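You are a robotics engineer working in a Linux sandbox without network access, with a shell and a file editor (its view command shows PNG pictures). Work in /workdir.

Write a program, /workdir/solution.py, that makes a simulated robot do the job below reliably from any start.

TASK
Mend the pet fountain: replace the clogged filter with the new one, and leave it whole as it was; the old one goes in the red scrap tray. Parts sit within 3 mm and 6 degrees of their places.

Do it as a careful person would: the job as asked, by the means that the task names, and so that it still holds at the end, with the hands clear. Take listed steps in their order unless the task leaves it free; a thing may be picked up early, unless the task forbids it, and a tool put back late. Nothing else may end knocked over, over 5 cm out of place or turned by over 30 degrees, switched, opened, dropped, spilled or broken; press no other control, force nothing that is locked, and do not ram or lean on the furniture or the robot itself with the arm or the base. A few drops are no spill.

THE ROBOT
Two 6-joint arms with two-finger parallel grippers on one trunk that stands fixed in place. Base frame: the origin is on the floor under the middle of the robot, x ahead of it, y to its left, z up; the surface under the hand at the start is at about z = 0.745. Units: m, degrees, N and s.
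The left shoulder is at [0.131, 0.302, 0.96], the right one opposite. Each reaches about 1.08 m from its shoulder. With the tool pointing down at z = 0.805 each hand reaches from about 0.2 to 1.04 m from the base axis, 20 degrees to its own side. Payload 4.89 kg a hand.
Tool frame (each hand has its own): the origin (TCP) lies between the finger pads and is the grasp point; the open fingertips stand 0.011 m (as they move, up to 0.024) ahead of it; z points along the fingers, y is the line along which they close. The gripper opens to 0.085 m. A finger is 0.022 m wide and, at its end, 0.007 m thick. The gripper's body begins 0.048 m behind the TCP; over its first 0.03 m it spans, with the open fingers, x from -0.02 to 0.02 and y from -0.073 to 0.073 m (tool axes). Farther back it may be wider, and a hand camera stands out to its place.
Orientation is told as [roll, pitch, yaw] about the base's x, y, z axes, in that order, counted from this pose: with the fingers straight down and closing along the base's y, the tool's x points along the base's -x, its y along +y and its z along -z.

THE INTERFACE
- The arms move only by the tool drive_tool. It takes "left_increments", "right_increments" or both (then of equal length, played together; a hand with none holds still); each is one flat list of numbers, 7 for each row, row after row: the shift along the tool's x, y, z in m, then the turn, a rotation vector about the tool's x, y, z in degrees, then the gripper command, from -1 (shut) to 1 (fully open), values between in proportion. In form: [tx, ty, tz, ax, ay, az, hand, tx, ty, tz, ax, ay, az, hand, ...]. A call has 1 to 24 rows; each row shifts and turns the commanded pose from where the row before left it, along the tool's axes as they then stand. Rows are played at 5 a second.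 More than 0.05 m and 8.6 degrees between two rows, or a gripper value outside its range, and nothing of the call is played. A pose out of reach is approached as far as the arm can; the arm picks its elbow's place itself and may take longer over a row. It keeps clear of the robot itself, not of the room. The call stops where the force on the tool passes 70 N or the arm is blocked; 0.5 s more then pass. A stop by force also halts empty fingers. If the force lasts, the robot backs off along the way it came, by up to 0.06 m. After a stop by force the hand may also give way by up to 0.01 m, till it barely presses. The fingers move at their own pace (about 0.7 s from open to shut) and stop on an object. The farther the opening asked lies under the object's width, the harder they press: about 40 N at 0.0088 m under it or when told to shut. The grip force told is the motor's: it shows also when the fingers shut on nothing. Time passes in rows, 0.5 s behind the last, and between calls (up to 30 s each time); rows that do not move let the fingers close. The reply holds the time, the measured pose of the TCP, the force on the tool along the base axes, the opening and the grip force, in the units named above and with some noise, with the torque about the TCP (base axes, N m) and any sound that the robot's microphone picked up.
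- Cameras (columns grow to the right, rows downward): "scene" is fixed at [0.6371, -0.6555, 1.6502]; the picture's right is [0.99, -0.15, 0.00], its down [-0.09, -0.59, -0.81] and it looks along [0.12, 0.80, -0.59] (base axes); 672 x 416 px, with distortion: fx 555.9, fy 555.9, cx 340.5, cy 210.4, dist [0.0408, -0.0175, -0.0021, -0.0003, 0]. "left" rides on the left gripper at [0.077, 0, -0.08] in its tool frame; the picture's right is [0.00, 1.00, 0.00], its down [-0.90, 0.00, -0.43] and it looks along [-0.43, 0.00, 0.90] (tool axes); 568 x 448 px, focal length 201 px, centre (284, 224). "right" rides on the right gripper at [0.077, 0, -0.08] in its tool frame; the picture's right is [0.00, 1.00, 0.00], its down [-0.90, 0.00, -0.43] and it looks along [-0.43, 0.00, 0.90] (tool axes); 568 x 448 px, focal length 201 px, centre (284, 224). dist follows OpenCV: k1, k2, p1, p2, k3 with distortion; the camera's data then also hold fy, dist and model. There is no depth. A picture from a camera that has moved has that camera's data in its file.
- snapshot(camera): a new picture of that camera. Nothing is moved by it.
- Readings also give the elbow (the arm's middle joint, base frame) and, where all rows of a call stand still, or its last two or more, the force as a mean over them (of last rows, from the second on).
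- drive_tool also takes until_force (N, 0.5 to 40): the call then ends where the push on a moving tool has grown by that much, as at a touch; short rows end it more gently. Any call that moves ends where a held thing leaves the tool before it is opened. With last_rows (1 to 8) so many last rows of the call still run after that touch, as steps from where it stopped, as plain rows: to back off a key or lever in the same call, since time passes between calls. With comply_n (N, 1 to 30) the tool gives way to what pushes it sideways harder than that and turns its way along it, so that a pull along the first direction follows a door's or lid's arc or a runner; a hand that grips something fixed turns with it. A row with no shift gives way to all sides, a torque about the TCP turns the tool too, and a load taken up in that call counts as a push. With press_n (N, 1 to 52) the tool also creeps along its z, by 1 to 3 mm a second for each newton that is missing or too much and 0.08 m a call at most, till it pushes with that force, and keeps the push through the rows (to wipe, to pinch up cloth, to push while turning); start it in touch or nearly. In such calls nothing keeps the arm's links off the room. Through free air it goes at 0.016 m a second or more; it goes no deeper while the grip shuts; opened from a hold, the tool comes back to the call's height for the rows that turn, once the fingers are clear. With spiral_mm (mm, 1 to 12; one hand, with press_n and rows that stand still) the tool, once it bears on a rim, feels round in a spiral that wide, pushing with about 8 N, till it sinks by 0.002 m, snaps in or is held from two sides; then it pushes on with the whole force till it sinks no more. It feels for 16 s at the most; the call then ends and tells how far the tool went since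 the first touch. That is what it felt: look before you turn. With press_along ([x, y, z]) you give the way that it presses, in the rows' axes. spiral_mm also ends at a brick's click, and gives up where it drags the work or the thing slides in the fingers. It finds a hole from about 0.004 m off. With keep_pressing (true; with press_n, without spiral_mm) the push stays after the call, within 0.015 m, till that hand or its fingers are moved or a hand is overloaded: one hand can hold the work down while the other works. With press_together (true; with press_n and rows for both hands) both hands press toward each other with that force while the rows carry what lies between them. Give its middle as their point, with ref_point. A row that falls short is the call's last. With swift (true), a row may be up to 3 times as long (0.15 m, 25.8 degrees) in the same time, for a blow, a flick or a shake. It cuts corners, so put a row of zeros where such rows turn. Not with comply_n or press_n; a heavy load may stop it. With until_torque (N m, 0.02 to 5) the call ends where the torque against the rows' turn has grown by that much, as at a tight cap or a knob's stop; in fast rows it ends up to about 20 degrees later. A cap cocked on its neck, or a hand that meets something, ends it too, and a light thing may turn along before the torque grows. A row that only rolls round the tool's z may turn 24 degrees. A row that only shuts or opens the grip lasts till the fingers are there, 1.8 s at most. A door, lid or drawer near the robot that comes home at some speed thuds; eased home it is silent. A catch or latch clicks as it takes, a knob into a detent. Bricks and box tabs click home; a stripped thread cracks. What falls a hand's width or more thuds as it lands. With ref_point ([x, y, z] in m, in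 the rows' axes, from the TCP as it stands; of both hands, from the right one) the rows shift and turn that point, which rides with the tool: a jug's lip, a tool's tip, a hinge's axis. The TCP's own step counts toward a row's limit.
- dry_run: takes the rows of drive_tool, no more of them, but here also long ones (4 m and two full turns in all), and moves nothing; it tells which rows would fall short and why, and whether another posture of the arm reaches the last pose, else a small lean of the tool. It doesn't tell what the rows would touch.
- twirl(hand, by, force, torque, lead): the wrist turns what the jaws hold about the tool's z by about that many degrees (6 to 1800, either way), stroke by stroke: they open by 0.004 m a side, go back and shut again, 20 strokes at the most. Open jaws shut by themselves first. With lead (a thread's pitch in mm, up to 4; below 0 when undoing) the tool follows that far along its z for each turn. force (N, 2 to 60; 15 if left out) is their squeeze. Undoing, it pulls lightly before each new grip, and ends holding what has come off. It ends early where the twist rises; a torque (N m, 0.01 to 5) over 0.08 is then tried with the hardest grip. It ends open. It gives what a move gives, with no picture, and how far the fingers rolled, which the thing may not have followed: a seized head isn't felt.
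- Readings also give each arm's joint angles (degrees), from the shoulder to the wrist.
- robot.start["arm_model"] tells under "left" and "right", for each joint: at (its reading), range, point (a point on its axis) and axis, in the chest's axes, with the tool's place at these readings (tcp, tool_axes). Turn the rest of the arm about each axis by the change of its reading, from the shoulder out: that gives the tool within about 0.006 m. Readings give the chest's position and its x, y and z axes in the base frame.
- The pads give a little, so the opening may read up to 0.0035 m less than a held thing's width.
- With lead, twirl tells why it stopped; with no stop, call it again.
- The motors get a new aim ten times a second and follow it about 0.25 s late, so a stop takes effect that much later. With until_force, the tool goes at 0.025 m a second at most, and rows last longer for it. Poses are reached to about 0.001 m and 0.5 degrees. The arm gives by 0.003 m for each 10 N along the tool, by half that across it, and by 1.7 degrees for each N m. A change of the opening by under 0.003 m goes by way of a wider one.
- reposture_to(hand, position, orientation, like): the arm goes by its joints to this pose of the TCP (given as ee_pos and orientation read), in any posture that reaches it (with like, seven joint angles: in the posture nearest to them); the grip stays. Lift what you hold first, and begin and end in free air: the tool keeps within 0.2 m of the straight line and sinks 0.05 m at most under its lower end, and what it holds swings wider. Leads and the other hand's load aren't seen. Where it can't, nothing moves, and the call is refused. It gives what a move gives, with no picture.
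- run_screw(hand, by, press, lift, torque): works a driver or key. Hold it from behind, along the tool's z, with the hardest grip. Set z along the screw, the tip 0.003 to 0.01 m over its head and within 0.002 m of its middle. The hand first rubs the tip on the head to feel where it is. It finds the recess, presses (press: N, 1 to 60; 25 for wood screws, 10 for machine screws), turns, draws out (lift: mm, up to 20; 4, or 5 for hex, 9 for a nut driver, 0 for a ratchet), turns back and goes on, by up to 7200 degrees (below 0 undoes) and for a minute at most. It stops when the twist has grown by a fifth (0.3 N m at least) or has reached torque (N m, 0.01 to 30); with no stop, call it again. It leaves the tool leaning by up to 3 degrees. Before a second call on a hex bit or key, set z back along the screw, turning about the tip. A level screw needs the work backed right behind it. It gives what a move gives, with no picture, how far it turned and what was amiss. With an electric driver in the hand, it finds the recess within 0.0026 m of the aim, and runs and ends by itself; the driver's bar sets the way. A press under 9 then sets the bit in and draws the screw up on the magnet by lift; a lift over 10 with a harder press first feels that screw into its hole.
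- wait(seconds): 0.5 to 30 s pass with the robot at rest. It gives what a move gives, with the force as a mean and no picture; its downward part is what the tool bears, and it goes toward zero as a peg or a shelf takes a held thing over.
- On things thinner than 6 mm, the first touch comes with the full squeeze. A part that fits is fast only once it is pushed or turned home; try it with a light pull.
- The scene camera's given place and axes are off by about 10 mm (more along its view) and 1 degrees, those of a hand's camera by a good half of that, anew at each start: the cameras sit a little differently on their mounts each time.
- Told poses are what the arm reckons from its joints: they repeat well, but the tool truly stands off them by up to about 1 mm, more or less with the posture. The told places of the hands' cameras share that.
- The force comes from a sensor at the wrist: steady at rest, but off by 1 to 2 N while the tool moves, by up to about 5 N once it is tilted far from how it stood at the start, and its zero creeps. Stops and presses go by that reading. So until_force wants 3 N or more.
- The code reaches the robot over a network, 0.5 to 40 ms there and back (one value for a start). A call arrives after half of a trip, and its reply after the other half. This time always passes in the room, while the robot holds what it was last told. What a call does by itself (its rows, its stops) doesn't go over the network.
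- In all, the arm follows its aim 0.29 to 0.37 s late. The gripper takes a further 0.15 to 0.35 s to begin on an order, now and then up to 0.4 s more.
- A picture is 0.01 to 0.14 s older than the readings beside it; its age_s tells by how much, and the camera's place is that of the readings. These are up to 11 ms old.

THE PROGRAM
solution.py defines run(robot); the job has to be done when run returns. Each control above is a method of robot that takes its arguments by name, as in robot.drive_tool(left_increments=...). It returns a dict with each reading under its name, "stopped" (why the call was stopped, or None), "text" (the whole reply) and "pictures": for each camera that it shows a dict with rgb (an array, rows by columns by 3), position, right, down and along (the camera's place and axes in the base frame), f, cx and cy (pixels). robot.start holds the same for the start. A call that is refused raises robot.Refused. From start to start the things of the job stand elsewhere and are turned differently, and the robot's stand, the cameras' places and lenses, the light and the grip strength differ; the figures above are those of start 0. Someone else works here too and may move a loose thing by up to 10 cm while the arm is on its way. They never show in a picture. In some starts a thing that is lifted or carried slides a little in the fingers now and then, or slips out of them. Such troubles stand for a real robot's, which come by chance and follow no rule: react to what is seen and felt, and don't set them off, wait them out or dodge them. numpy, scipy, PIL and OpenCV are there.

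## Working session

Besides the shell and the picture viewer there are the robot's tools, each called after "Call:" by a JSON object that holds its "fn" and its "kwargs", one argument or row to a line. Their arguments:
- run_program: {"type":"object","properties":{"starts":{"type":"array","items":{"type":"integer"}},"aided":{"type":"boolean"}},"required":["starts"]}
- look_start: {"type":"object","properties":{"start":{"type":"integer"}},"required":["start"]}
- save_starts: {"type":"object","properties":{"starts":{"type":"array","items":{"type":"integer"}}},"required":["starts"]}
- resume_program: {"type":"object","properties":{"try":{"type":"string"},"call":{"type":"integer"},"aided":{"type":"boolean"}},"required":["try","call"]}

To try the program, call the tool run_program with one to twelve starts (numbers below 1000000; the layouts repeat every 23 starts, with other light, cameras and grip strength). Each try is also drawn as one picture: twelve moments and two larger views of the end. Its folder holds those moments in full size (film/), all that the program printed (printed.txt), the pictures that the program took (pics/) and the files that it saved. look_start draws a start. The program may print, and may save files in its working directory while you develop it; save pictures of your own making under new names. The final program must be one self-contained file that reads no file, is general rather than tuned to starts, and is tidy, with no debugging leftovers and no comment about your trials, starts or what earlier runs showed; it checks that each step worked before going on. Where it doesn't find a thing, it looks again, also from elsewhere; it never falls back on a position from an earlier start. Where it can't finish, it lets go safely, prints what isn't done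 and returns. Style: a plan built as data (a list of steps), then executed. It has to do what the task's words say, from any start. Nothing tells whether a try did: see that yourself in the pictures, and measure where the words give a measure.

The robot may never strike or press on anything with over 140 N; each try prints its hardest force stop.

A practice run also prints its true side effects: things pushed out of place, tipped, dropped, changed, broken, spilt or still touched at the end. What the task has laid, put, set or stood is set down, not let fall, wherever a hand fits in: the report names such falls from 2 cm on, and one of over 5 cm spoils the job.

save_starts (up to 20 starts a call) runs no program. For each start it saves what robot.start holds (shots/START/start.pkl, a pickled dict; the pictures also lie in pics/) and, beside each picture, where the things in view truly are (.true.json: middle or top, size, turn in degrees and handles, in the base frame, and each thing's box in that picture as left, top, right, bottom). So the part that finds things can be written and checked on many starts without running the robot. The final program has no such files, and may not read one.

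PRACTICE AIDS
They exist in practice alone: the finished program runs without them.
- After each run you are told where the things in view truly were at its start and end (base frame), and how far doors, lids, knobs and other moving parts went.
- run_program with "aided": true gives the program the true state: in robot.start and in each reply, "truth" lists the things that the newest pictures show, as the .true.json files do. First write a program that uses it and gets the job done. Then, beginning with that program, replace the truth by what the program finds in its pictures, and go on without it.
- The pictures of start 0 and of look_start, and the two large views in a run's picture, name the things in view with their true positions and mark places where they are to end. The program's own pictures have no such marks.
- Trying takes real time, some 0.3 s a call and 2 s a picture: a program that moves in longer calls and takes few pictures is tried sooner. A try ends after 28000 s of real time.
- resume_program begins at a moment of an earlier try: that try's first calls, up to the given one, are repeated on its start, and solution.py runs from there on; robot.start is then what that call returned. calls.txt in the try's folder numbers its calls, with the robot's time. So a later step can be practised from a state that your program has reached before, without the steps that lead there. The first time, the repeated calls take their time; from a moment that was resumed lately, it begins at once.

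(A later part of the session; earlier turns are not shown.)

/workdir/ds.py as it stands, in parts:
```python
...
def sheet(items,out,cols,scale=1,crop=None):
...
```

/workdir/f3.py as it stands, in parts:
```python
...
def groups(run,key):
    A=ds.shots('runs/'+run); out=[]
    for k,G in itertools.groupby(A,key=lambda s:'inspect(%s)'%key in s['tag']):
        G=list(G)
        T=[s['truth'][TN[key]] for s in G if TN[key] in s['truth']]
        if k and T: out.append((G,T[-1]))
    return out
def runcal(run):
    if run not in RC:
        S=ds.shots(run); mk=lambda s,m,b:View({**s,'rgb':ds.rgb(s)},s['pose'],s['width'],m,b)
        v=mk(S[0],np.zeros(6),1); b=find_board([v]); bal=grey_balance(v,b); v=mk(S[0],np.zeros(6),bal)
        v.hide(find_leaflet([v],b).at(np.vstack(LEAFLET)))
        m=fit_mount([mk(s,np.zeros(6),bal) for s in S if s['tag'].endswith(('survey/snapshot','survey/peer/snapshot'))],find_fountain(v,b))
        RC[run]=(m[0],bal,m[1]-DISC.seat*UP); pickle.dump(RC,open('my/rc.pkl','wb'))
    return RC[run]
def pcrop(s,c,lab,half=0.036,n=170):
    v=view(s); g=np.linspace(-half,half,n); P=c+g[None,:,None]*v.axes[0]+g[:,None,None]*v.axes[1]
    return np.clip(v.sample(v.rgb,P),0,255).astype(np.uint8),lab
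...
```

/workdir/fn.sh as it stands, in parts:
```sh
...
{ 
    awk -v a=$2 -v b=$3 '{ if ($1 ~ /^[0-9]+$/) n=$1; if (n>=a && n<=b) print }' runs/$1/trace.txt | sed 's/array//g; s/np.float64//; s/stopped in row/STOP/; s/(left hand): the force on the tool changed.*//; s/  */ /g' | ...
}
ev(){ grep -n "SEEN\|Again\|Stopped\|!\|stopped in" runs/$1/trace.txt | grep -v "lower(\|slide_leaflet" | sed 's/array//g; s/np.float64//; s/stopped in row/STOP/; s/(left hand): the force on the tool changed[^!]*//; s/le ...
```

Call:
{"fn": "run_program", "kwargs": {
  "starts": [54,59,60,61,62,63,64,65,66,67,68,69],
  "aided": true
}}

```text
start 54: the program ran to its end; ended at 287 s after 190 calls; force stops 0; side effects: none; picture: runs/028_start54/film.png
truly, at the start (base frame, m): new filter middle [0.789, -0.129, 0.764], turned 132.0 degrees; drinking disc middle [0.919, 0.198, 0.815], turned 45.0 degrees; blue fountain dome middle [0.919, 0.198, 0.837], turned 45.0 degrees; yellow spout middle [0.919, 0.198, 0.86], turned 45.0 degrees; pet scrap top [1.121, 0.378, 0.759], turned 45.0 degrees
truly, at the end (base frame, m): filter cage middle [0.913, 0.091, 0.782], turned -6.0 degrees; new filter middle [0.92, 0.2, 0.791], turned 178.0 degrees; drinking disc middle [0.665, -0.151, 0.756], turned 0.0 degrees; blue fountain dome middle [0.862, 0.02, 0.766], turned 7.0 degrees; yellow spout middle [0.961, 0.047, 0.763], turned 27.0 degrees; clogged filter middle [1.103, 0.367, 0.768], turned 47.0 degrees; pet scrap top [1.119, 0.38, 0.759], turned 45.0 degrees; pet fountain bowl middle [0.92, 0.2, 0.807], turned 45.0 degrees; grey pet board middle [0.944, 0.173, 0.75], turned 45.0 degrees
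Again: take off the disc, as it slipped out of the fingers.
Again: fit the cage, as INJECT.
Stopped, as the hand can't get at the cage. Not done: fit the cage; fit the disc; fit the dome; push the spout home; put the leaflet back.

start 59: the program ran to its end; ended at 622 s after 433 calls; force stops 0; side effects: none; picture: runs/028_start59/film.png
truly, at the start (base frame, m): new filter middle [0.709, 0.123, 0.764], turned -22.0 degrees; drinking disc middle [0.884, 0.234, 0.815], turned 45.0 degrees; blue fountain dome middle [0.884, 0.234, 0.837], turned 45.0 degrees; yellow spout middle [0.884, 0.234, 0.86], turned 45.0 degrees; pet scrap top [1.085, 0.414, 0.759], turned 45.0 degrees
truly, at the end (base frame, m): filter cage middle [0.902, 0.18, 0.787], turned 16.0 degrees; new filter middle [0.884, 0.234, 0.791], turned 64.0 degrees; drinking disc middle [0.637, 0.095, 0.766], turned 24.0 degrees; blue fountain dome middle [0.928, 0.074, 0.766], turned 42.0 degrees; yellow spout middle [0.73, 0.216, 0.763], turned 74.0 degrees; clogged filter middle [1.07, 0.399, 0.768], turned 50.0 degrees; pet scrap top [1.085, 0.414, 0.759], turned 45.0 degrees
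Again: fit the new filter, as INJECT.
Again: fit the cage, as INJECT.
Stopped, as the cage isn't to be found. Not done: fit the cage; fit the disc; fit the dome; push the spout home; put the leaflet back.

start 60: the program ran to its end; ended at 359 s after 238 calls; force stops 0; side effects: none; picture: runs/028_start60/film.png
truly, at the start (base frame, m): new filter middle [0.815, -0.025, 0.764], turned -122.0 degrees; drinking disc middle [0.919, 0.198, 0.815], turned 45.0 degrees; blue fountain dome middle [0.919, 0.198, 0.837], turned 45.0 degrees; yellow spout middle [0.919, 0.198, 0.86], turned 45.0 degrees; pet scrap top [1.121, 0.378, 0.759], turned 45.0 degrees
truly, at the end (base frame, m): filter cage middle [0.899, 0.15, 0.79], turned 31.0 degrees; new filter middle [0.92, 0.198, 0.791], turned -50.0 degrees; drinking disc middle [0.769, -0.047, 0.766], turned 12.0 degrees; blue fountain dome middle [0.981, 0.039, 0.766], turned 12.0 degrees; yellow spout middle [0.89, 0.045, 0.763], turned 9.0 degrees; clogged filter middle [1.107, 0.364, 0.768], turned 44.0 degrees; pet scrap top [1.121, 0.378, 0.759], turned 45.0 degrees
Again: fit the new filter, as INJECT.
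Again: fit the cage, as INJECT.
Stopped, as the hand can't get at the cage. Not done: fit the cage; fit the disc; fit the dome; push the spout home; put the leaflet back.

start 61: the program ran to its end; ended at 689 s after 492 calls; force stops 0; side effects: none; picture: runs/028_start61/film.png
truly, at the start (base frame, m): new filter middle [0.825, -0.023, 0.764], turned 101.0 degrees; drinking disc middle [0.884, 0.233, 0.815], turned 45.0 degrees; blue fountain dome middle [0.884, 0.233, 0.837], turned 45.0 degrees; yellow spout middle [0.884, 0.233, 0.86], turned 45.0 degrees; pet scrap top [1.085, 0.414, 0.759], turned 45.0 degrees
truly, at the end (base frame, m): filter cage middle [0.835, 0.219, 0.791], turned 59.0 degrees; new filter middle [0.884, 0.233, 0.791], turned 122.0 degrees; drinking disc middle [0.59, 0.258, 0.756], turned 98.0 degrees; blue fountain dome middle [0.95, 0.082, 0.766], turned 55.0 degrees; yellow spout middle [0.852, 0.082, 0.763], turned 23.0 degrees; clogged filter middle [1.066, 0.398, 0.768], turned 8.0 degrees; pet scrap top [1.084, 0.415, 0.759], turned 45.0 degrees; pet fountain bowl middle [0.884, 0.233, 0.807], turned 45.0 degrees; grey pet board middle [0.909, 0.209, 0.75], turned 45.0 degrees; red scrap tray middle [1.084, 0.415, 0.766], turned 45.0 degrees
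Again: lay the clogged filter in the scrap tray, as INJECT.
Again: lay the clogged filter in the scrap tray, as the fingers didn't shut on the clogged filter.
Again: fit the cage, as INJECT.
Again: fit the cage, as the fingers didn't shut on the cage.
Stopped, as the cage isn't to be found. Not done: fit the cage; fit the disc; fit the dome; push the spout home; put the leaflet back.

start 62: the program ran to its end; ended at 601 s after 420 calls; force stops 0; side effects: none; picture: runs/028_start62/film.png
truly, at the start (base frame, m): new filter middle [0.641, -0.026, 0.754], turned -72.0 degrees; drinking disc middle [0.884, 0.233, 0.815], turned 45.0 degrees; blue fountain dome middle [0.884, 0.233, 0.837], turned 45.0 degrees; yellow spout middle [0.884, 0.233, 0.86], turned 45.0 degrees; pet scrap top [1.085, 0.414, 0.759], turned 45.0 degrees
truly, at the end (base frame, m): filter cage middle [0.947, 0.08, 0.772], turned 45.0 degrees; new filter middle [0.853, 0.179, 0.783], turned -43.0 degrees; drinking disc middle [0.8, 0.031, 0.766], turned 26.0 degrees; blue fountain dome middle [0.655, 0.061, 0.766], turned 39.0 degrees; yellow spout middle [0.729, 0.214, 0.763], turned 67.0 degrees; clogged filter middle [1.07, 0.4, 0.768], turned 50.0 degrees; pet scrap top [1.085, 0.414, 0.759], turned 45.0 degrees
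Again: fit the new filter, as INJECT.
Again: fit the new filter, as the left arm fell short.
Stopped, as the new filter isn't to be found. Not done: fit the new filter; fit the cage; fit the disc; fit the dome; push the spout home; put the lea

start 63: the program ran to its end; ended at 661 s after 416 calls; force stops 0; side effects: none; picture: runs/028_start63/film.png
truly, at the start (base frame, m): new filter middle [0.762, 0.039, 0.764], turned -144.0 degrees; drinking disc middle [0.884, 0.234, 0.815], turned 45.0 degrees; blue fountain dome middle [0.884, 0.234, 0.837], turned 45.0 degrees; yellow spout middle [0.884, 0.234, 0.86], turned 45.0 degrees; pet scrap top [1.085, 0.414, 0.759], turned 45.0 degrees; pet fountain leaflet middle [0.68, 0.468, 0.878], turned 57.0 degrees
truly, at the end (base frame, m): drinking disc middle [0.884, 0.234, 0.815], turned 139.0 degrees; blue fountain dome middle [0.884, 0.233, 0.837], turned 45.0 degrees; yellow spout middle [0.884, 0.234, 0.86], turned 46.0 degrees; clogged filter middle [1.071, 0.399, 0.768], turned 50.0 degrees; pet scrap top [1.085, 0.414, 0.759], turned 45.0 degrees
Again: fit the new filter, as INJECT.
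Again: fit the cage, as INJECT.
Again: fit the cage, as INJECT.
The fountain is whole, with the new filter; the clogged one lies in the scrap tray.

start 64: the program ran to its end; ended at 518 s after 346 calls; force stops 0; side effects: none; picture: runs/028_start64/film.png
truly, at the start (base frame, m): new filter middle [0.671, 0.091, 0.764], turned -131.0 degrees; drinking disc middle [0.884, 0.233, 0.815], turned 45.0 degrees; blue fountain dome middle [0.884, 0.233, 0.837], turned 45.0 degrees; yellow spout middle [0.884, 0.233, 0.86], turned 45.0 degrees; pet scrap top [1.085, 0.414, 0.759], turned 45.0 degrees; pet fountain leaflet middle [0.692, 0.452, 0.878], turned 49.0 degrees
truly, at the end (base frame, m): filter cage middle [0.87, 0.184, 0.79], turned 37.0 degrees; new filter middle [0.884, 0.233, 0.791], turned -170.0 degrees; drinking disc middle [0.605, 0.273, 0.756], turned 83.0 degrees; blue fountain dome middle [0.953, 0.083, 0.766], turned 59.0 degrees; yellow spout middle [0.748, 0.159, 0.763], turned 31.0 degrees; clogged filter middle [1.07, 0.399, 0.768], turned 50.0 degrees; pet scrap top [1.085, 0.414, 0.759], turned 45.0 degrees; pet fountain bowl middle [0.884, 0.233, 0.807], turned 45.0 degrees; grey pet board middle [0.909, 0.209, 0.75], turned 45.0 degrees; red scrap tray middle [1.085, 0.414, 0.766], turned 45.0 degrees
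Again: fit the new filter, as INJECT.
Again: fit the new filter, as the new filter has moved.
Again: fit the cage, as INJECT.
Again: fit the cage, as the fingers didn't shut on the cage.
Again: fit the cage, as the fingers didn't shut on the cage.
Again: fit the cage, as the fingers didn't shut on the cage.
Again: fit the cage, as the fingers didn't shut on the cage.
Again: fit the cage, as the fingers didn't shut on the cage.
Stopped, as 6 tries have failed. Not done: fit the cage; fit the disc; fit the dome; push the spout home; put the leaflet back.

start 65: the program ran to its end; ended at 331 s after 235 calls; force stops 0; side effects: none; picture: runs/028_start65/film.png
truly, at the start (base frame, m): new filter middle [0.636, 0.09, 0.764], turned 40.0 degrees; drinking disc middle [0.849, 0.339, 0.815], turned 45.0 degrees; blue fountain dome middle [0.849, 0.339, 0.837], turned 45.0 degrees; yellow spout middle [0.849, 0.339, 0.86], turned 45.0 degrees; pet scrap top [1.05, 0.52, 0.759], turned 45.0 degrees; pet fountain leaflet middle [0.671, 0.566, 0.878], turned 34.0 degrees
truly, at the end (base frame, m): filter cage middle [0.81, 0.307, 0.791], turned 94.0 degrees; new filter middle [0.848, 0.34, 0.791], turned -63.0 degrees; drinking disc middle [0.73, 0.06, 0.766], turned 21.0 degrees; blue fountain dome middle [0.725, 0.463, 0.756], turned 109.0 degrees; yellow spout middle [0.816, 0.188, 0.763], turned 34.0 degrees; pet fountain bowl middle [0.848, 0.339, 0.807], turned 45.0 degrees; grey pet board middle [0.873, 0.315, 0.75], turned 45.0 degrees; red scrap tray middle [1.049, 0.52, 0.766], turned 45.0 degrees
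Again: fit the new filter, as INJECT.
Again: fit the cage, as it slipped out of the fingers.
Again: fit the cage, as INJECT.
Stopped, as the hand can't get at the cage. Not done: fit the cage; fit the disc; fit the dome; push the spout home; put the leaflet back.

start 66: the program ran to its end; ended at 551 s after 380 calls; force stops 0; side effects: none; picture: runs/028_start66/film.png
truly, at the start (base frame, m): new filter middle [0.764, -0.048, 0.764], turned -66.0 degrees; drinking disc middle [0.884, 0.233, 0.815], turned 45.0 degrees; blue fountain dome middle [0.884, 0.233, 0.837], turned 45.0 degrees; yellow spout middle [0.884, 0.233, 0.86], turned 45.0 degrees; pet scrap top [1.085, 0.414, 0.759], turned 45.0 degrees; pet fountain leaflet middle [0.684, 0.434, 0.878], turned 41.0 degrees
truly, at the end (base frame, m): drinking disc middle [0.883, 0.234, 0.815], turned 54.0 degrees; blue fountain dome middle [0.884, 0.233, 0.837], turned -132.0 degrees; yellow spout middle [0.884, 0.233, 0.86], turned 36.0 degrees; clogged filter middle [1.068, 0.4, 0.768], turned 49.0 degrees; pet scrap top [1.084, 0.414, 0.759], turned 45.0 degrees
Again: fit the new filter, as INJECT.
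Again: fit the dome, as INJECT.
Again: push the spout home, as INJECT.
The fountain is whole, with the new filter; the clogged one lies in the scrap tray.

start 67: the program ran to its end; ended at 626 s after 425 calls; force stops 0; side effects: none; picture: runs/028_start67/film.png
truly, at the start (base frame, m): new filter middle [0.66, 0.052, 0.764], turned 64.0 degrees; drinking disc middle [0.884, 0.234, 0.815], turned 45.0 degrees; blue fountain dome middle [0.884, 0.234, 0.837], turned 45.0 degrees; yellow spout middle [0.884, 0.234, 0.86], turned 45.0 degrees; pet scrap top [1.085, 0.414, 0.759], turned 45.0 degrees
truly, at the end (base frame, m): drinking disc middle [0.883, 0.234, 0.815], turned 34.0 degrees; blue fountain dome middle [0.882, 0.234, 0.837], turned 46.0 degrees; yellow spout middle [0.883, 0.234, 0.86], turned 59.0 degrees; clogged filter middle [1.068, 0.4, 0.768], turned -162.0 degrees; pet scrap top [1.085, 0.415, 0.759], turned 45.0 degrees
Again: lay the clogged filter in the scrap tray, as INJECT.
Again: fit the new filter, as INJECT.
Again: push the spout home, as the spout has moved.
The fountain is whole, with the new filter; the clogged one lies in the scrap tray.

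start 68: the program ran to its end; ended at 1053 s after 760 calls; force stops 0; side effects: none; picture: runs/028_start68/film.png
truly, at the start (base frame, m): new filter middle [0.765, -0.017, 0.764], turned 145.0 degrees; drinking disc middle [0.884, 0.234, 0.815], turned 45.0 degrees; blue fountain dome middle [0.884, 0.234, 0.837], turned 45.0 degrees; yellow spout middle [0.884, 0.234, 0.86], turned 45.0 degrees; pet scrap top [1.085, 0.414, 0.759], turned 45.0 degrees; pet fountain leaflet middle [0.661, 0.454, 0.878], turned 53.0 degrees
truly, at the end (base frame, m): filter cage middle [0.874, 0.177, 0.787], turned -11.0 degrees; new filter middle [0.884, 0.234, 0.791], turned -132.0 degrees; drinking disc middle [0.745, -0.024, 0.766], turned 34.0 degrees; blue fountain dome middle [0.949, 0.083, 0.766], turned 58.0 degrees; yellow spout middle [0.851, 0.083, 0.763], turned 28.0 degrees; clogged filter middle [1.07, 0.4, 0.768], turned 17.0 degrees; pet scrap top [1.085, 0.414, 0.759], turned 45.0 degrees
Again: lay the clogged filter in the scrap tray, as INJECT.
Again: fit the new filter, as INJECT.
Again: fit the cage, as INJECT.
Again: fit the cage, as the left arm fell short.
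Again: fit the cage, as the left arm fell short.
Again: fit the cage, as the left arm fell short.
Again: fit the cage, as the left arm fell short.
Again: fit the cage, as the left arm fell short.
Stopped, as 6 tries have failed. Not done: fit the cage; fit the disc; fit the dome; push the spout home; put the leaflet back.

start 69: the program ran to its end; ended at 409 s after 295 calls; force stops 0; side effects: none; picture: runs/028_start69/film.png
truly, at the start (base frame, m): new filter middle [0.508, 0.173, 0.754], turned -21.0 degrees; drinking disc middle [0.742, 0.446, 0.815], turned 45.0 degrees; blue fountain dome middle [0.742, 0.446, 0.837], turned 45.0 degrees; yellow spout middle [0.742, 0.446, 0.86], turned 45.0 degrees; pet scrap top [0.944, 0.626, 0.759], turned 45.0 degrees; pet fountain leaflet middle [0.591, 0.775, 0.878], turned 55.0 degrees
truly, at the end (base frame, m): drinking disc middle [0.743, 0.446, 0.815], turned 46.0 degrees; blue fountain dome middle [0.742, 0.445, 0.837], turned 47.0 degrees; yellow spout middle [0.742, 0.446, 0.86], turned 47.0 degrees; clogged filter middle [0.928, 0.611, 0.768], turned -132.0 degrees; pet scrap top [0.944, 0.626, 0.759], turned 45.0 degrees
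Again: lay the clogged filter in the scrap tray, as INJECT.
Again: fit the new filter, as INJECT.
Again: fit the new filter, as the new filter has moved.
The fountain is whole, with the new filter; the clogged one lies in the scrap tray.
```

```bash
cd /workdir; for s in 54 59 60 61 62 63 64 65 66 67 68 69; do echo == $s; grep "SEEN\|Again\|Stopped\|!: row\|leant" runs/028_start$s/trace.txt | tail -n +2| sed 's/  */ /g; s/recover([a-z]*)\/stand_up([a-z]*)\/search([a-z]*)\/search([a-z]*)//; s/left hand out of reach, approached as far as the arm can//; s/F \[.*!/!/' | cut -c1-170; done
```

```text
== 54
Again: take off the disc, as it slipped out of the fingers.
 SEEN disc true [0.919, 0.198, 0.815] r 1 tilt 0 got 0 [ 0.2 -1.1 1.4] 1.0
Again: fit the cage, as INJECT.
 SEEN cage true [0.913, 0.091, 0.782] r 108 tilt 90 got 94 [0.4 1.6 1. ] 0.6
Stopped, as the hand can't get at the cage. Not done: fit the cage; fit the disc; fit the dome; push the spout home; put the leaflet back.
== 59
Again: fit the new filter, as INJECT.
 SEEN new filter true [0.894, 0.188, 0.775] r 45 tilt 15 got 13 [-0.2 -1.2 1. ] 0.46
 SEEN new filter true [0.624, 0.08, 0.764] r 302 tilt 0 got 0 [-0.1 0.8 4.5] 1.0
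 SEEN new filter true [0.624, 0.081, 0.764] r 301 tilt 0 got 0 [-0. -0.4 3.6] 1.0
Again: fit the cage, as INJECT.
 SEEN cage true [0.902, 0.18, 0.787] r 57 tilt 90
Stopped, as the cage isn't to be found. Not done: fit the cage; fit the disc; fit the dome; push the spout home; put the leaflet back.
== 60
Again: fit the new filter, as INJECT.
 SEEN new filter true [0.873, 0.066, 0.775] r 140 tilt 148 got 0 [ -3.2 3.8 -11.2] 0.71
 SEEN new filter true [0.873, 0.066, 0.775] r 140 tilt 148 got 30 [ 0.3 1.6 -0.2] 0.81
 SEEN new filter true [0.6, -0.02, 0.754] r 388 tilt 180 got 0 [0.8 0.4 0.3] 0.81
Again: fit the cage, as INJECT.
 SEEN cage true [0.899, 0.15, 0.79] r 52 tilt 75 got 117 [-1.8 -0.8 9.5] 0.56
Stopped, as the hand can't get at the cage. Not done: fit the cage; fit the disc; fit the dome; push the spout home; put the leaflet back.
== 61
Again: lay the clogged filter in the scrap tray, as INJECT.
 SEEN clogged filter true [0.915, 0.267, 0.775] r 46 tilt 16 got 13 [ 0. 0.3 -2. ] 0.54
 SEEN clogged filter true [0.606, -0.026, 0.754] r 379 tilt 0 got 0 [ 0.3 -1. -4.1] 0.72
Again: lay the clogged filter in the scrap tray, as the fingers didn't shut on the clogged filter.
 SEEN clogged filter true [0.545, -0.002, 0.754] r 412 tilt 0 got 0 [ 0.7 -1.7 -3.8] 0.82
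Again: fit the cage, as INJECT.
 SEEN cage true [0.833, 0.226, 0.791] r 51 tilt 72 got 121 [-3.1 -6. 10.1] 0.52
Again: fit the cage, as the fingers didn't shut on the cage.
 SEEN cage true [0.835, 0.219, 0.791] r 50 tilt 70
Stopped, as the cage isn't to be found. Not done: fit the cage; fit the disc; fit the dome; push the spout home; put the leaflet back.
== 62
Again: fit the new filter, as INJECT.
 SEEN new filter true [0.853, 0.179, 0.783] r 64 tilt 90
Again: fit the new filter, as the left arm fell short.
 SEEN new filter true [0.853, 0.179, 0.783] r 63 tilt 90
Stopped, as the new filter isn't to be found. Not done: fit the new filter; fit the cage; fit the disc; fit the dome; push the spout home; put the leaflet back.
== 63
Again: fit the new filter, as INJECT.
 SEEN new filter true [0.802, 0.234, 0.827] r 82 tilt 0 got 1 [0.6 0.1 0.4] 0.79
 SEEN new filter true [0.647, 0.116, 0.764] r 265 tilt 0 got 0 [0.3 1.2 3.5] 1.0
Again: fit the cage, as INJECT.
 SEEN disc true [0.868, 0.073, 0.799] r 162 tilt 29 got 29 [ 0.1 0.6 -0.4] 1.0
 SEEN disc true [0.597, 0.266, 0.756] r 289 tilt 0 got 0 [ 0.6 0.6 -0.4] 1.0
 SEEN cage true [0.849, 0.123, 0.782] r 117 tilt 90 got 89 [ 0.1 0.4 -0.4] 0.64
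 SEEN cage true [0.641, 0.109, 0.772] r 274 tilt 0 got 1 [ 0.4 1.1 -1.4] 0.75
Again: fit the cage, as INJECT.
 SEEN cage true [0.891, 0.155, 0.835] r 79 tilt 0 got 1 [ 0.4 1.2 -1.7] 0.87
 SEEN cage true [0.639, 0.11, 0.772] r 275 tilt 0 got 1 [ 0.5 0.6 -1.2] 0.75
== 64
Again: fit the new filter, as INJECT.
 SEEN new filter true [0.873, 0.196, 0.78] r 38 tilt 144 got 34 [ 0. -0.8 1.2] 0.58
 SEEN new filter true [0.627, 0.083, 0.764] r 299 tilt 180 got 0 [ 0.9 -0.5 2.4] 1.0
Again: fit the new filter, as the new filter has moved.
Again: fit the cage, as INJECT.
 SEEN cage true [0.874, 0.182, 0.79] r 52 tilt 72 got 154 [-1.6 0.7 17.4] 0.52
Again: fit the cage, as the fingers didn't shut on the cage.
 SEEN cage true [0.874, 0.182, 0.79] r 52 tilt 72 got 173 [-3.9 0.5 14.5] 0.51
Again: fit the cage, as the fingers didn't shut on the cage.
 SEEN cage true [0.874, 0.182, 0.79] r 52 tilt 72 got 174 [-0.8 -1.9 13.9] 0.5
Again: fit the cage, as the fingers didn't shut on the cage.
 SEEN cage true [0.874, 0.182, 0.79] r 52 tilt 72 got 155 [-2. 1.3 17. ] 0.51
Again: fit the cage, as the fingers didn't shut on the cage.
 SEEN cage true [0.874, 0.182, 0.79] r 52 tilt 72 got 119 [-4.5 0.4 17.1] 0.51
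Again: fit the cage, as the fingers didn't shut on the cage.
Stopped, as 6 tries have failed. Not done: fit the cage; fit the disc; fit the dome; push the spout home; put the leaflet back.
== 65
Again: fit the new filter, as INJECT.
 SEEN new filter true [0.797, 0.328, 0.774] r 53 tilt 167 got 12 [1.4 0.1 1.8] 0.56
 SEEN new filter true [0.696, 0.081, 0.764] r 301 tilt 180 got 0 [1. 0.1 2.1] 1.0
Again: fit the cage, as it slipped out of the fingers.
 SEEN disc true [0.73, 0.06, 0.766] r 304 tilt 0 got 0 [ 0.8 -0.3 0.8] 1.0
 SEEN cage true [0.647, 0.244, 0.772] r 224 tilt 0 got 2 [0.4 0.4 0. ] 0.76
Again: fit the cage, as INJECT.
 SEEN cage true [0.81, 0.307, 0.791] r 50 tilt 73 got 111 [-0.9 -1.1 3. ] 0.58
Stopped, as the hand can't get at the cage. Not done: fit the cage; fit the disc; fit the dome; push the spout home; put the leaflet back.
== 66
 SEEN new filter true [0.711, -0.004, 0.764] r 294 tilt 0 got 0 [ 0.4 -1.1 3. ] 0.98
 SEEN new filter true [0.711, -0.004, 0.764] r 293 tilt 0 got 0 [-0.4 -0.3 2. ] 1.0
Again: fit the new filter, as INJECT.
 SEEN new filter true [0.855, 0.203, 0.779] r 40 tilt 147 got 31 [-0.9 -1.2 1.7] 0.56
 SEEN new filter true [0.711, -0.004, 0.764] r 293 tilt 180 got 0 [-0.1 -0.4 2.4] 0.99
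Again: fit the dome, as INJECT.
 SEEN dome true [0.835, 0.219, 0.823] r 49 tilt 9 got 7 [ 0.1 -0.2 1.9] 0.7
 SEEN dome true [0.718, -0.011, 0.766] r 295 tilt 0 got 3 [ 0.3 -0.4 2.6] 0.76
Again: push the spout home, as INJECT.
 SEEN spout true [0.848, 0.191, 0.815] r 54 tilt 0 got 2 [-0.2 -0.2 2.9] 0.66
 SEEN spout true [0.62, 0.101, 0.763] r 294 tilt 0 got 4 [-0.6 -0.8 2.1] 0.73
== 67
Again: lay the clogged filter in the scrap tray, as INJECT.
 SEEN clogged filter true [0.91, 0.257, 0.782] r 35 tilt 139 got 40 [ 0.3 -0.5 -0.1] 0.52
 SEEN clogged filter true [0.54, 0.038, 0.754] r 394 tilt 180 got 1 [-0.5 -0. 0.5] 0.52
Again: fit the new filter, as INJECT.
 SEEN new filter true [0.894, 0.199, 0.781] r 36 tilt 141 got 36 [-0.3 -1.4 0.9] 0.61
 SEEN new filter true [0.625, 0.081, 0.764] r 299 tilt 180 got 0 [-1.6 0.6 2.8] 1.0
Again: push the spout home, as the spout has moved.
== 68
Again: lay the clogged filter in the scrap tray, as INJECT.
 SEEN clogged filter true [0.922, 0.273, 0.769] r 54 tilt 0 got 2 [-0.1 0.8 0.8] 0.65
 SEEN clogged filter true [0.547, 0.034, 0.754] r 392 tilt 0 got 0 [ 1.3 -0. -3.9] 0.8
Again: fit the new filter, as INJECT.
 SEEN new filter true [0.847, 0.206, 0.775] r 46 tilt 164 got 14 [-0.1 0.6 2.1] 0.51
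 SEEN new filter true [0.547, 0.033, 0.754] r 393 tilt 180 got 0 [0.9 0.7 1. ] 0.65
Again: fit the cage, as INJECT.
 SEEN cage true [0.874, 0.177, 0.787] r 58 tilt 90
Again: fit the cage, as the left arm fell short.
 SEEN cage true [0.874, 0.177, 0.787] r 58 tilt 90
Again: fit the cage, as the left arm fell short.
 SEEN cage true [0.874, 0.177, 0.787] r 58 tilt 90
Again: fit the cage, as the left arm fell short.
 SEEN cage true [0.874, 0.177, 0.787] r 57 tilt 90
Again: fit the cage, as the left arm fell short.
 SEEN cage true [0.874, 0.177, 0.787] r 58 tilt 90
Again: fit the cage, as the left arm fell short.
Stopped, as 6 tries have failed. Not done: fit the cage; fit the disc; fit the dome; push the spout home; put the leaflet back.
== 69
 SEEN new filter true [0.612, 0.04, 0.754] r 428 tilt 0 got 0 [1.4 1.3 2.4] 0.74
 SEEN new filter true [0.612, 0.04, 0.754] r 428 tilt 0 got 0 [1.3 1.3 1.8] 0.72
Again: lay the clogged filter in the scrap tray, as INJECT.
 SEEN clogged filter true [0.773, 0.49, 0.769] r 53 tilt 180 got 2 [0.5 0.8 0.8] 0.5
 SEEN clogged filter true [0.43, 0.221, 0.754] r 385 tilt 180 got 0 [ 2. -0.5 -2. ] 0.78
Again: fit the new filter, as INJECT.
 SEEN new filter true [0.697, 0.456, 0.775] r 46 tilt 16 got 14 [-0. 1.2 0.5] 0.43
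 SEEN new filter true [0.615, 0.039, 0.754] r 427 tilt 0 got 0 [0.2 0.7 0.1] 0.89
Again: fit the new filter, as the new filter has moved.
```

```bash
cd /workdir; for s in 62 68; do grep -B2 "fell short" runs/028_start$s/trace.txt | sed 's/  */ /g; s/recover([a-z]*)\/stand_up([a-z]*)\/search([a-z]*)\/search([a-z]*)//' | cut -c1-330 | head -8; done; cat > g5.py <<'E'
from f3 import *
items=[]
for run,key in (('028_start59','cage'),('028_start60','cage'),('028_start61','cage'),('028_start64','cage'),('028_start65','cage'),('028_start68','cage'),('028_start62','new')):
    runcal('runs/'+run); Gs=[(G,t) for G,t in groups(run,key) if t['tilt']>45 and t['tilt']<120]
    G,t=Gs[0]; row=[pcrop(s,np.array(t['centre']),'%s %d %s'%(run[-2:],s['n'],t['tilt']),0.06,200) for s in G][:4]
    items+=row+[(np.zeros_like(row[0][0]),'')]*(4-len(row))
ds.sheet(items,'my/a.png',8)
E
python g5.py
```

```text
224 316.3 l /inspect(new)/peer/travel [0.2358, 0.1554, 0.8972] F [0.7, 0.2, -0.4] w 0.072 0.1 !left hand out of reach, approached as far as the arm can: row 1 (row 1: the arm would meet the robot's body; short by 0.015 m and 0.0 degrees)
 SEEN new filter true [0.853, 0.179, 0.783] r 64 tilt 90
Again: fit the new filter, as the left arm fell short.
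354 489.2 l /inspect(cage)/peer/travel [0.2589, 0.1509, 0.872] F [1.3, 1.4, -1.3] w 0.0813 0.1 !left hand out of reach, approached as far as the arm can: row 2 (row 2: the arm would meet the robot's body; short by 0.03 m and 0.0 degrees)
 SEEN cage true [0.874, 0.177, 0.787] r 58 tilt 90
Again: fit the cage, as the left arm fell short.
--
458 627.7 l /inspect(cage)/peer/travel [0.2611, 0.1513, 0.8705] F [0.3, 0.8, -1.8] w 0.0813 0.0 !left hand out of reach, approached as far as the arm can: row 2 (row 2: the arm would meet the robot's body; short by 0.02 m and 0.0 degrees)
 SEEN cage true [0.874, 0.177, 0.787] r 58 tilt 90
Again: fit the cage, as the left arm fell short.
--
```

View /workdir/my/a.png

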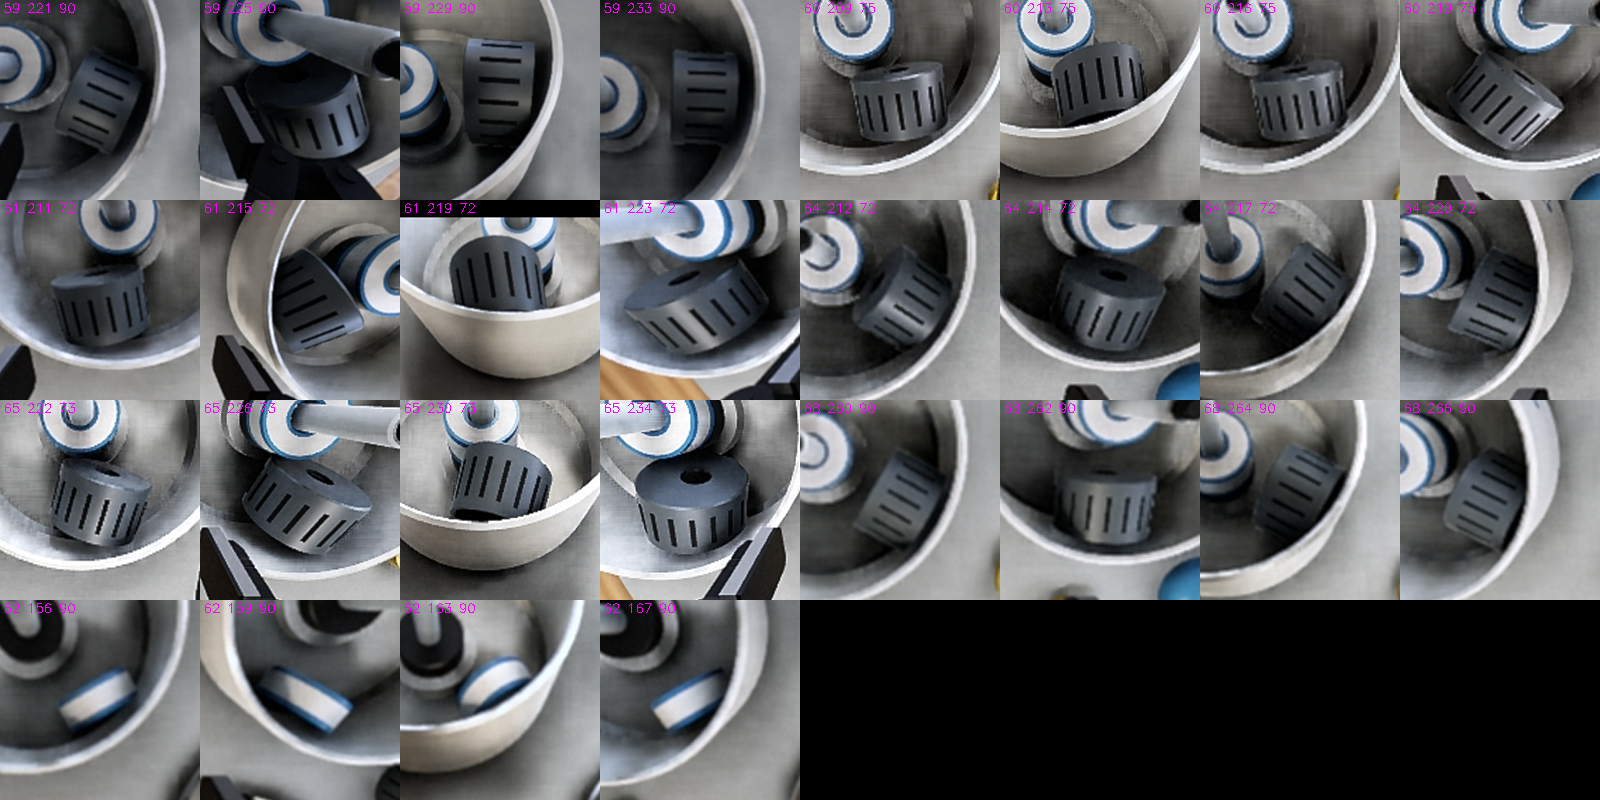

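```bash
cd /workdir && wc -l src/*.py && cat build.sh && cat src/a_head.py src/b_view.py
```

```text
   85 src/a_head.py
  232 src/b_view.py
  322 src/c_parts.py
  163 src/d_scene.py
  117 src/e_arm.py
  278 src/f_room.py
  511 src/g_job.py
 1708 total
#!/bin/sh
# build.sh [dev [extra.py]]
cd /workdir; cat src/*.py > solution.py
[ "$1" = dev ] && cat $2 harness.py >> solution.py
python -c "import solution" && wc -l solution.py
"""Replace the clogged filter of the pet fountain.

The left hand does the repair and sees with its own camera, which it first calibrates on the
fountain. The right hand slides the leaflet stand out of the left arm's way and back again.
Lengths are in metres and angles in degrees. The place of a round part is the middle of its foot.
"""
from copy import copy
from dataclasses import dataclass
from functools import cache

import cv2
import numpy as np
from scipy.optimize import least_squares, minimize
from scipy.spatial.transform import Rotation

UP = np.array([0.0, 0.0, 1.0])
FLAT = np.array([1.0, 1.0, 0.0])
TABLE_Z, BOARD_Z, TRAY_FLOOR_Z = 0.745, 0.755, 0.759
WIDEST = 0.085
CAMERA = np.array([0.077, 0.0, -0.08])


class Trouble(Exception):
    """The job can't be finished."""


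class Setback(Exception):
    """A step went wrong in a way that another try may mend."""


# ---------------------------------------------------------------- geometry

def heading(angle):
    angle = np.radians(angle)
    return np.stack([np.cos(angle), np.sin(angle), 0.0 * angle], -1)


def bearing(vector):
    return float(np.degrees(np.arctan2(vector[1], vector[0])))


def apart(a, b):
    """The distance of two places as seen from above."""
    return np.linalg.norm((np.asarray(a) - b)[..., :2], axis=-1)


def at_height(place, z):
    return place * FLAT + z * UP


def turned(vector):
    """The matrix of a rotation vector in radians."""
    return Rotation.from_rotvec(vector).as_matrix()


def posture(roll, pitch, yaw):
    """The tool's axes, as columns, for an orientation as the robot tells it."""
    turn = Rotation.from_euler("xyz", [roll, pitch, yaw], degrees=True)
    return turn.as_matrix() @ np.diag([-1.0, 1.0, -1.0])


def leaning(azimuth, tilt):
    """Fingers down and tilted toward an azimuth, with the camera on the upper side."""
    return posture(0, tilt, azimuth - 180)


def fingertip(opening):
    """How far the fingertips stand ahead of the TCP; their links swing forward as they shut."""
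    return np.sqrt(0.0571 ** 2 - (opening / 2 - 0.0049) ** 2) - 0.032


@cache
def gripper_blocks(opening):
    """The corners of convex blocks that cover the gripper, in the tool's frame."""
    y, z = opening / 2, fingertip(opening)
    pad = [(y, z), (y + 0.007, z), (y + 0.011, z - 0.04), (y, z - 0.04)]
    outer = [(y + 0.004, z - 0.038), (y + 0.016, z - 0.038), (y + 0.032, z - 0.05),
             (y + 0.032, z - 0.062), (0.05, -0.08), (0.02, -0.08)]
    inner = [(y + 0.001, z - 0.042), (y + 0.014, z - 0.042), (y + 0.014, z - 0.05),
             (0.022, -0.08), (0.006, -0.08)]
    palm = [(0.0, -0.052), (0.03, -0.052), (0.03, -0.08), (0.0, -0.08)]
    return [np.array([(front * x, side * b, c) for b, c in corners for front in (1, -1)])
            for x, corners in ((0.011, pad), (0.0135, outer), (0.0195, inner), (0.021, palm))
            for side in (1, -1)]


# ---------------------------------------------------------------- pictures

class View:
    """One picture of the left hand's camera."""

    def __init__(self, picture, tool, opening, mount, balance):
        self.rgb = np.asarray(picture["rgb"], np.float32) * np.float32(balance)
        self.focal = picture["f"]
        self.middle = np.array([picture["cx"], picture["cy"]]) - 0.5
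        self.told_eye = np.array(picture["position"])
        self.told_axes = np.array([picture["right"], picture["down"], picture["along"]])
        self.remount(mount)
        self.free = np.zeros(self.rgb.shape[:2], np.float32)
        self.free[2:-2, 2:-2] = 1
        tcp, axes = tool
        for block in gripper_blocks(round(float(opening), 4)):
            self.hide(tcp + block @ axes.T)

    def remount(self, mount):
        """Correct the told camera by a shift and a turn in its own axes."""
        self.eye = self.told_eye + mount[:3] @ self.told_axes
        self.axes = turned(mount[3:6]) @ self.told_axes

    def hide(self, corners):
        """Leave the convex body with these corners out of all searches."""
        points = np.linspace(corners[:, None], corners, 12).reshape(-1, 3)
        points = points[(points - self.eye) @ self.axes[2] > 0.015]
        if len(points):
            hull = cv2.convexHull(self.pixel(points).round().astype(np.int32))
            cv2.fillConvexPoly(self.free, hull, 0)
            cv2.polylines(self.free, [hull], True, 0, 3)

    def pixel(self, points):
        local = (points - self.eye) @ self.axes.T
        return self.middle + self.focal * local[..., :2] / np.maximum(local[..., 2:], 1e-3)

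    def onto(self, pixels, z):
        """Where the rays through these pixels meet the height z."""
        rays = (pixels - self.middle) / self.focal @ self.axes[:2] + self.axes[2]
        return self.eye + rays * (z - self.eye[2]) / np.minimum(rays[..., 2:], -1e-3)

    def grain(self, point):
        """The size of a pixel at a point."""
        return max(float((point - self.eye) @ self.axes[2]), 0.05) / self.focal

    def sample(self, image, points, how=cv2.INTER_CUBIC):
        pixels = self.pixel(points).astype(np.float32)
        return cv2.remap(image, pixels[..., 0], pixels[..., 1], how)

    def sees(self, points):
        return self.sample(self.free, points, cv2.INTER_NEAREST) > 0


def square(middle, half, step):
    """A level grid of points."""
    ticks = np.arange(-round(half / step), round(half / step) + 1) * step
    x, y = np.meshgrid(ticks, ticks)
    return middle + np.stack([x, y, 0 * x], -1)


def ramp(value, low, high):
    return np.clip((value - low) / (high - low), 0, 1)


def yellowness(rgb):
    return ramp((rgb[..., 1] - rgb[..., 2]) / (rgb[..., 0] + 12), 0.38, 0.5)


def blueness(rgb):
    return ramp(coolness(rgb), 0.17, 0.35)


def redness(rgb):
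    return ramp((rgb[..., 0] - rgb[..., 1:].max(-1)) / (rgb[..., 0] + 20), 0.35, 0.5)


def woodness(rgb):
    return ramp((rgb[..., 0] - rgb[..., 2]) / (rgb[..., 0] + 20), 0.17, 0.3)


def darkness(rgb):
    return -np.log(np.maximum(rgb.max(-1), 0) + 20)


def coolness(rgb):
    return (rgb[..., 2] - rgb[..., 0]) / (np.maximum(rgb[..., 2], 0) + 20)


def slateness(rgb):
    return darkness(rgb) + 3 * np.clip(coolness(rgb), -0.15, 0.15) - 1.5 * ramp(coolness(rgb), 0.25, 0.4)


def blue_tint(rgb):
    return ramp(coolness(rgb), -0.03, 0.2)


def green_tint(rgb):
    return ramp((rgb[..., 1] - rgb[..., 0]) / (rgb[..., 1] + 20), -0.05, 0.2)


def grime(rgb, blotch):
    """How mottled and brown an image is; a blotch is so many pixels wide."""
    dark = darkness(rgb)
    mottle = cv2.GaussianBlur(np.abs(dark - cv2.GaussianBlur(dark, (0, 0), blotch)), (0, 0), blotch / 2)
    brown = ramp((rgb[..., 1] - rgb[..., 2]) / (rgb[..., 1] + 20), 0.03, 0.12)
    return ramp(mottle, 0.03, 0.12) * cv2.blur(brown, (3, 3))


# Each of these takes strips of colour that run outward across a circle, three samples to the
# pixel. It returns a curve that peaks on the circle, and how much each peak is to be trusted.

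def outward(strip, pixels):
    return np.roll(strip, -round(3 * pixels), 1)


def colour_step(strip):
    step = np.linalg.norm(outward(strip, 0.7) - outward(strip, -0.7), axis=-1)
    return step / (strip.mean((1, 2))[:, None] + 30)


def edge_of(kind, drop):
    def edge(strip):
        step, inside = colour_step(strip), kind(strip)
        return step, ramp(step, 0.03, 0.15) * ramp(outward(inside, -2) - outward(inside, 2), 0, drop)
    return edge


def slate_edge(strip):
    step, dark, cool = colour_step(strip), darkness(strip), coolness(strip)
    drops = [ramp(outward(kind, -2) - outward(kind, 2), 0, drop) for kind, drop in ((dark, 0.3), (cool, 0.1))]
    return step, ramp(step, 0.02, 0.1) * np.maximum(*drops)


def light_edge(sign):
    def edge(strip):
        light = strip.mean(-1)
        step = sign * (outward(light, 0.7) - outward(light, -0.7)) / (light.mean(1)[:, None] + 30)
        return step, ramp(step, 0.01, 0.06)
    return edge


def blue_rim(strip):
    step = (outward(strip, -0.7) - outward(strip, 0.7))[..., 0] / (strip.mean((1, 2))[:, None] + 30)
    tint = coolness(strip)
    return step, ramp(step, 0.02, 0.1) * ramp(outward(tint, 0.7) - outward(tint, -2), 0.01, 0.06)


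def line_of(kind):
    def line(strip):
        tint = cv2.blur(kind(strip), (3, 1))
        sides = outward(tint, 2.7), outward(tint, -2.7)
        return tint - np.mean(sides, 0), ramp(tint - np.max(sides, 0), 0.02, 0.15)
    return line


def green_edge(strip):
    step = colour_step(strip)
    green = (strip[..., 1] - strip[..., 0]) / (strip[..., 1] + 20)
    return step, ramp(step, 0.05, 0.2) * ramp(outward(green, -1.3) - outward(green, 2), -0.03, 0.05)


# ---------------------------------------------------------------- the things of the job

@dataclass(frozen=True)
class Part:
    name: str
    seat: float         # its foot above the bowl's foot in the whole fountain
    profile: tuple      # the radii and heights of circles that span it
    waist: float = 0.0  # the width at which it is gripped
    bite: float = 0.0   # the fingers' lowest corner above its foot
    colour: object = None
    circles: tuple = ()     # what is seen from above, if not its outline: profiles, with their finders
    mouths: tuple = ()      # the radius and height of the dark hole in its foot and in its top

    @property
    def radius(self):
        return max(self.profile)[0]

    @property
    def height(self):
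        return self.profile[-1][1]

    def hull(self, foot, margin):
        rim = foot + heading(np.arange(0, 360, 30)) * (self.radius + margin)
        return np.vstack([rim, rim + self.height * UP])

    def depth(self, rise):
        """How far it reaches below its middle when its axis has this upward share."""
        return max(radius * np.sqrt(max(1 - rise ** 2, 0)) - (height - self.height / 2) * rise
                   for radius, height in self.profile)


def outlined(name, seat, profile, bite, colour, finder, mouths):
    return Part(name, seat, profile, round(2 * max(profile)[0], 3), bite, colour, ((profile, finder),), mouths)


SPOUT = outlined("spout", 0.097, ((0.006, 0), (0.0182, 0.0048), (0.0182, 0.0135), (0.015, 0.017)), 0.002,
                 yellowness, edge_of(yellowness, 0.6), ((0.0055, 0), (0.005, 0.0143)))
DOME = outlined("dome", 0.071, ((0.027, 0), (0.027, 0.0098), (0.024, 0.015), (0.02, 0.019), (0.01, 0.023)), 0.0015,
                blueness, edge_of(blueness, 0.6), ((0.007, 0), (0.007, 0.023)))
CAGE = outlined("cage", 0.015, ((0.027, 0), (0.027, 0.034)), 0.012, slateness, slate_edge, (None, (0.0075, 0.034)))
DISC = Part("disc", 0.049, ((0.078, 0), (0.078, 0.004), (0.016, 0.022)), 0.032, 0.006)
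OLD_FILTER = Part("clogged filter", 0.027, ((0.023, 0), (0.023, 0.018)), 0.046, 0.002,
                  green_tint, ((((0.023, 0.018),), green_edge),))
NEW_FILTER = Part("new filter", 0.027, ((0.023, 0), (0.023, 0.018)), 0.046, 0.002,
                  blue_tint, ((((0.0212, 0.018),), blue_rim),))
BOWL = Part("bowl", 0.0, ((0.087, 0), (0.087, 0.062)),
            circles=((((0.086, 0.062),), light_edge(-1)), (((0.0815, 0.062),), light_edge(1))))
FILTERS = (OLD_FILTER, NEW_FILTER)      # alike at both ends, with a coloured rim on each
PARTS = (*FILTERS, CAGE, DISC, DOME, SPOUT)

POST_HEIGHT = 0.105
CARRY_Z = BOARD_Z + POST_HEIGHT + 0.015
HOLE_RING, HOLE_HEIGHT, HOLE_COUNT = 0.062, 0.0035, 24
SPOUT_MOUTH = 0.0143


@dataclass
class Sighting:
    place: np.ndarray
    quality: float          # how well it fits what is seen, from 0 to 1
    axis: tuple = (0.0, 0.0, 1.0)

    def middle(self, part):
        return self.place + part.height / 2 * np.array(self.axis)

    def reversed(self, part):
        return Sighting(self.place + part.height * np.array(self.axis), self.quality, -np.array(self.axis))

    def tilt(self):
        return float(np.degrees(np.arccos(np.clip(self.axis[2], -1, 1))))
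```

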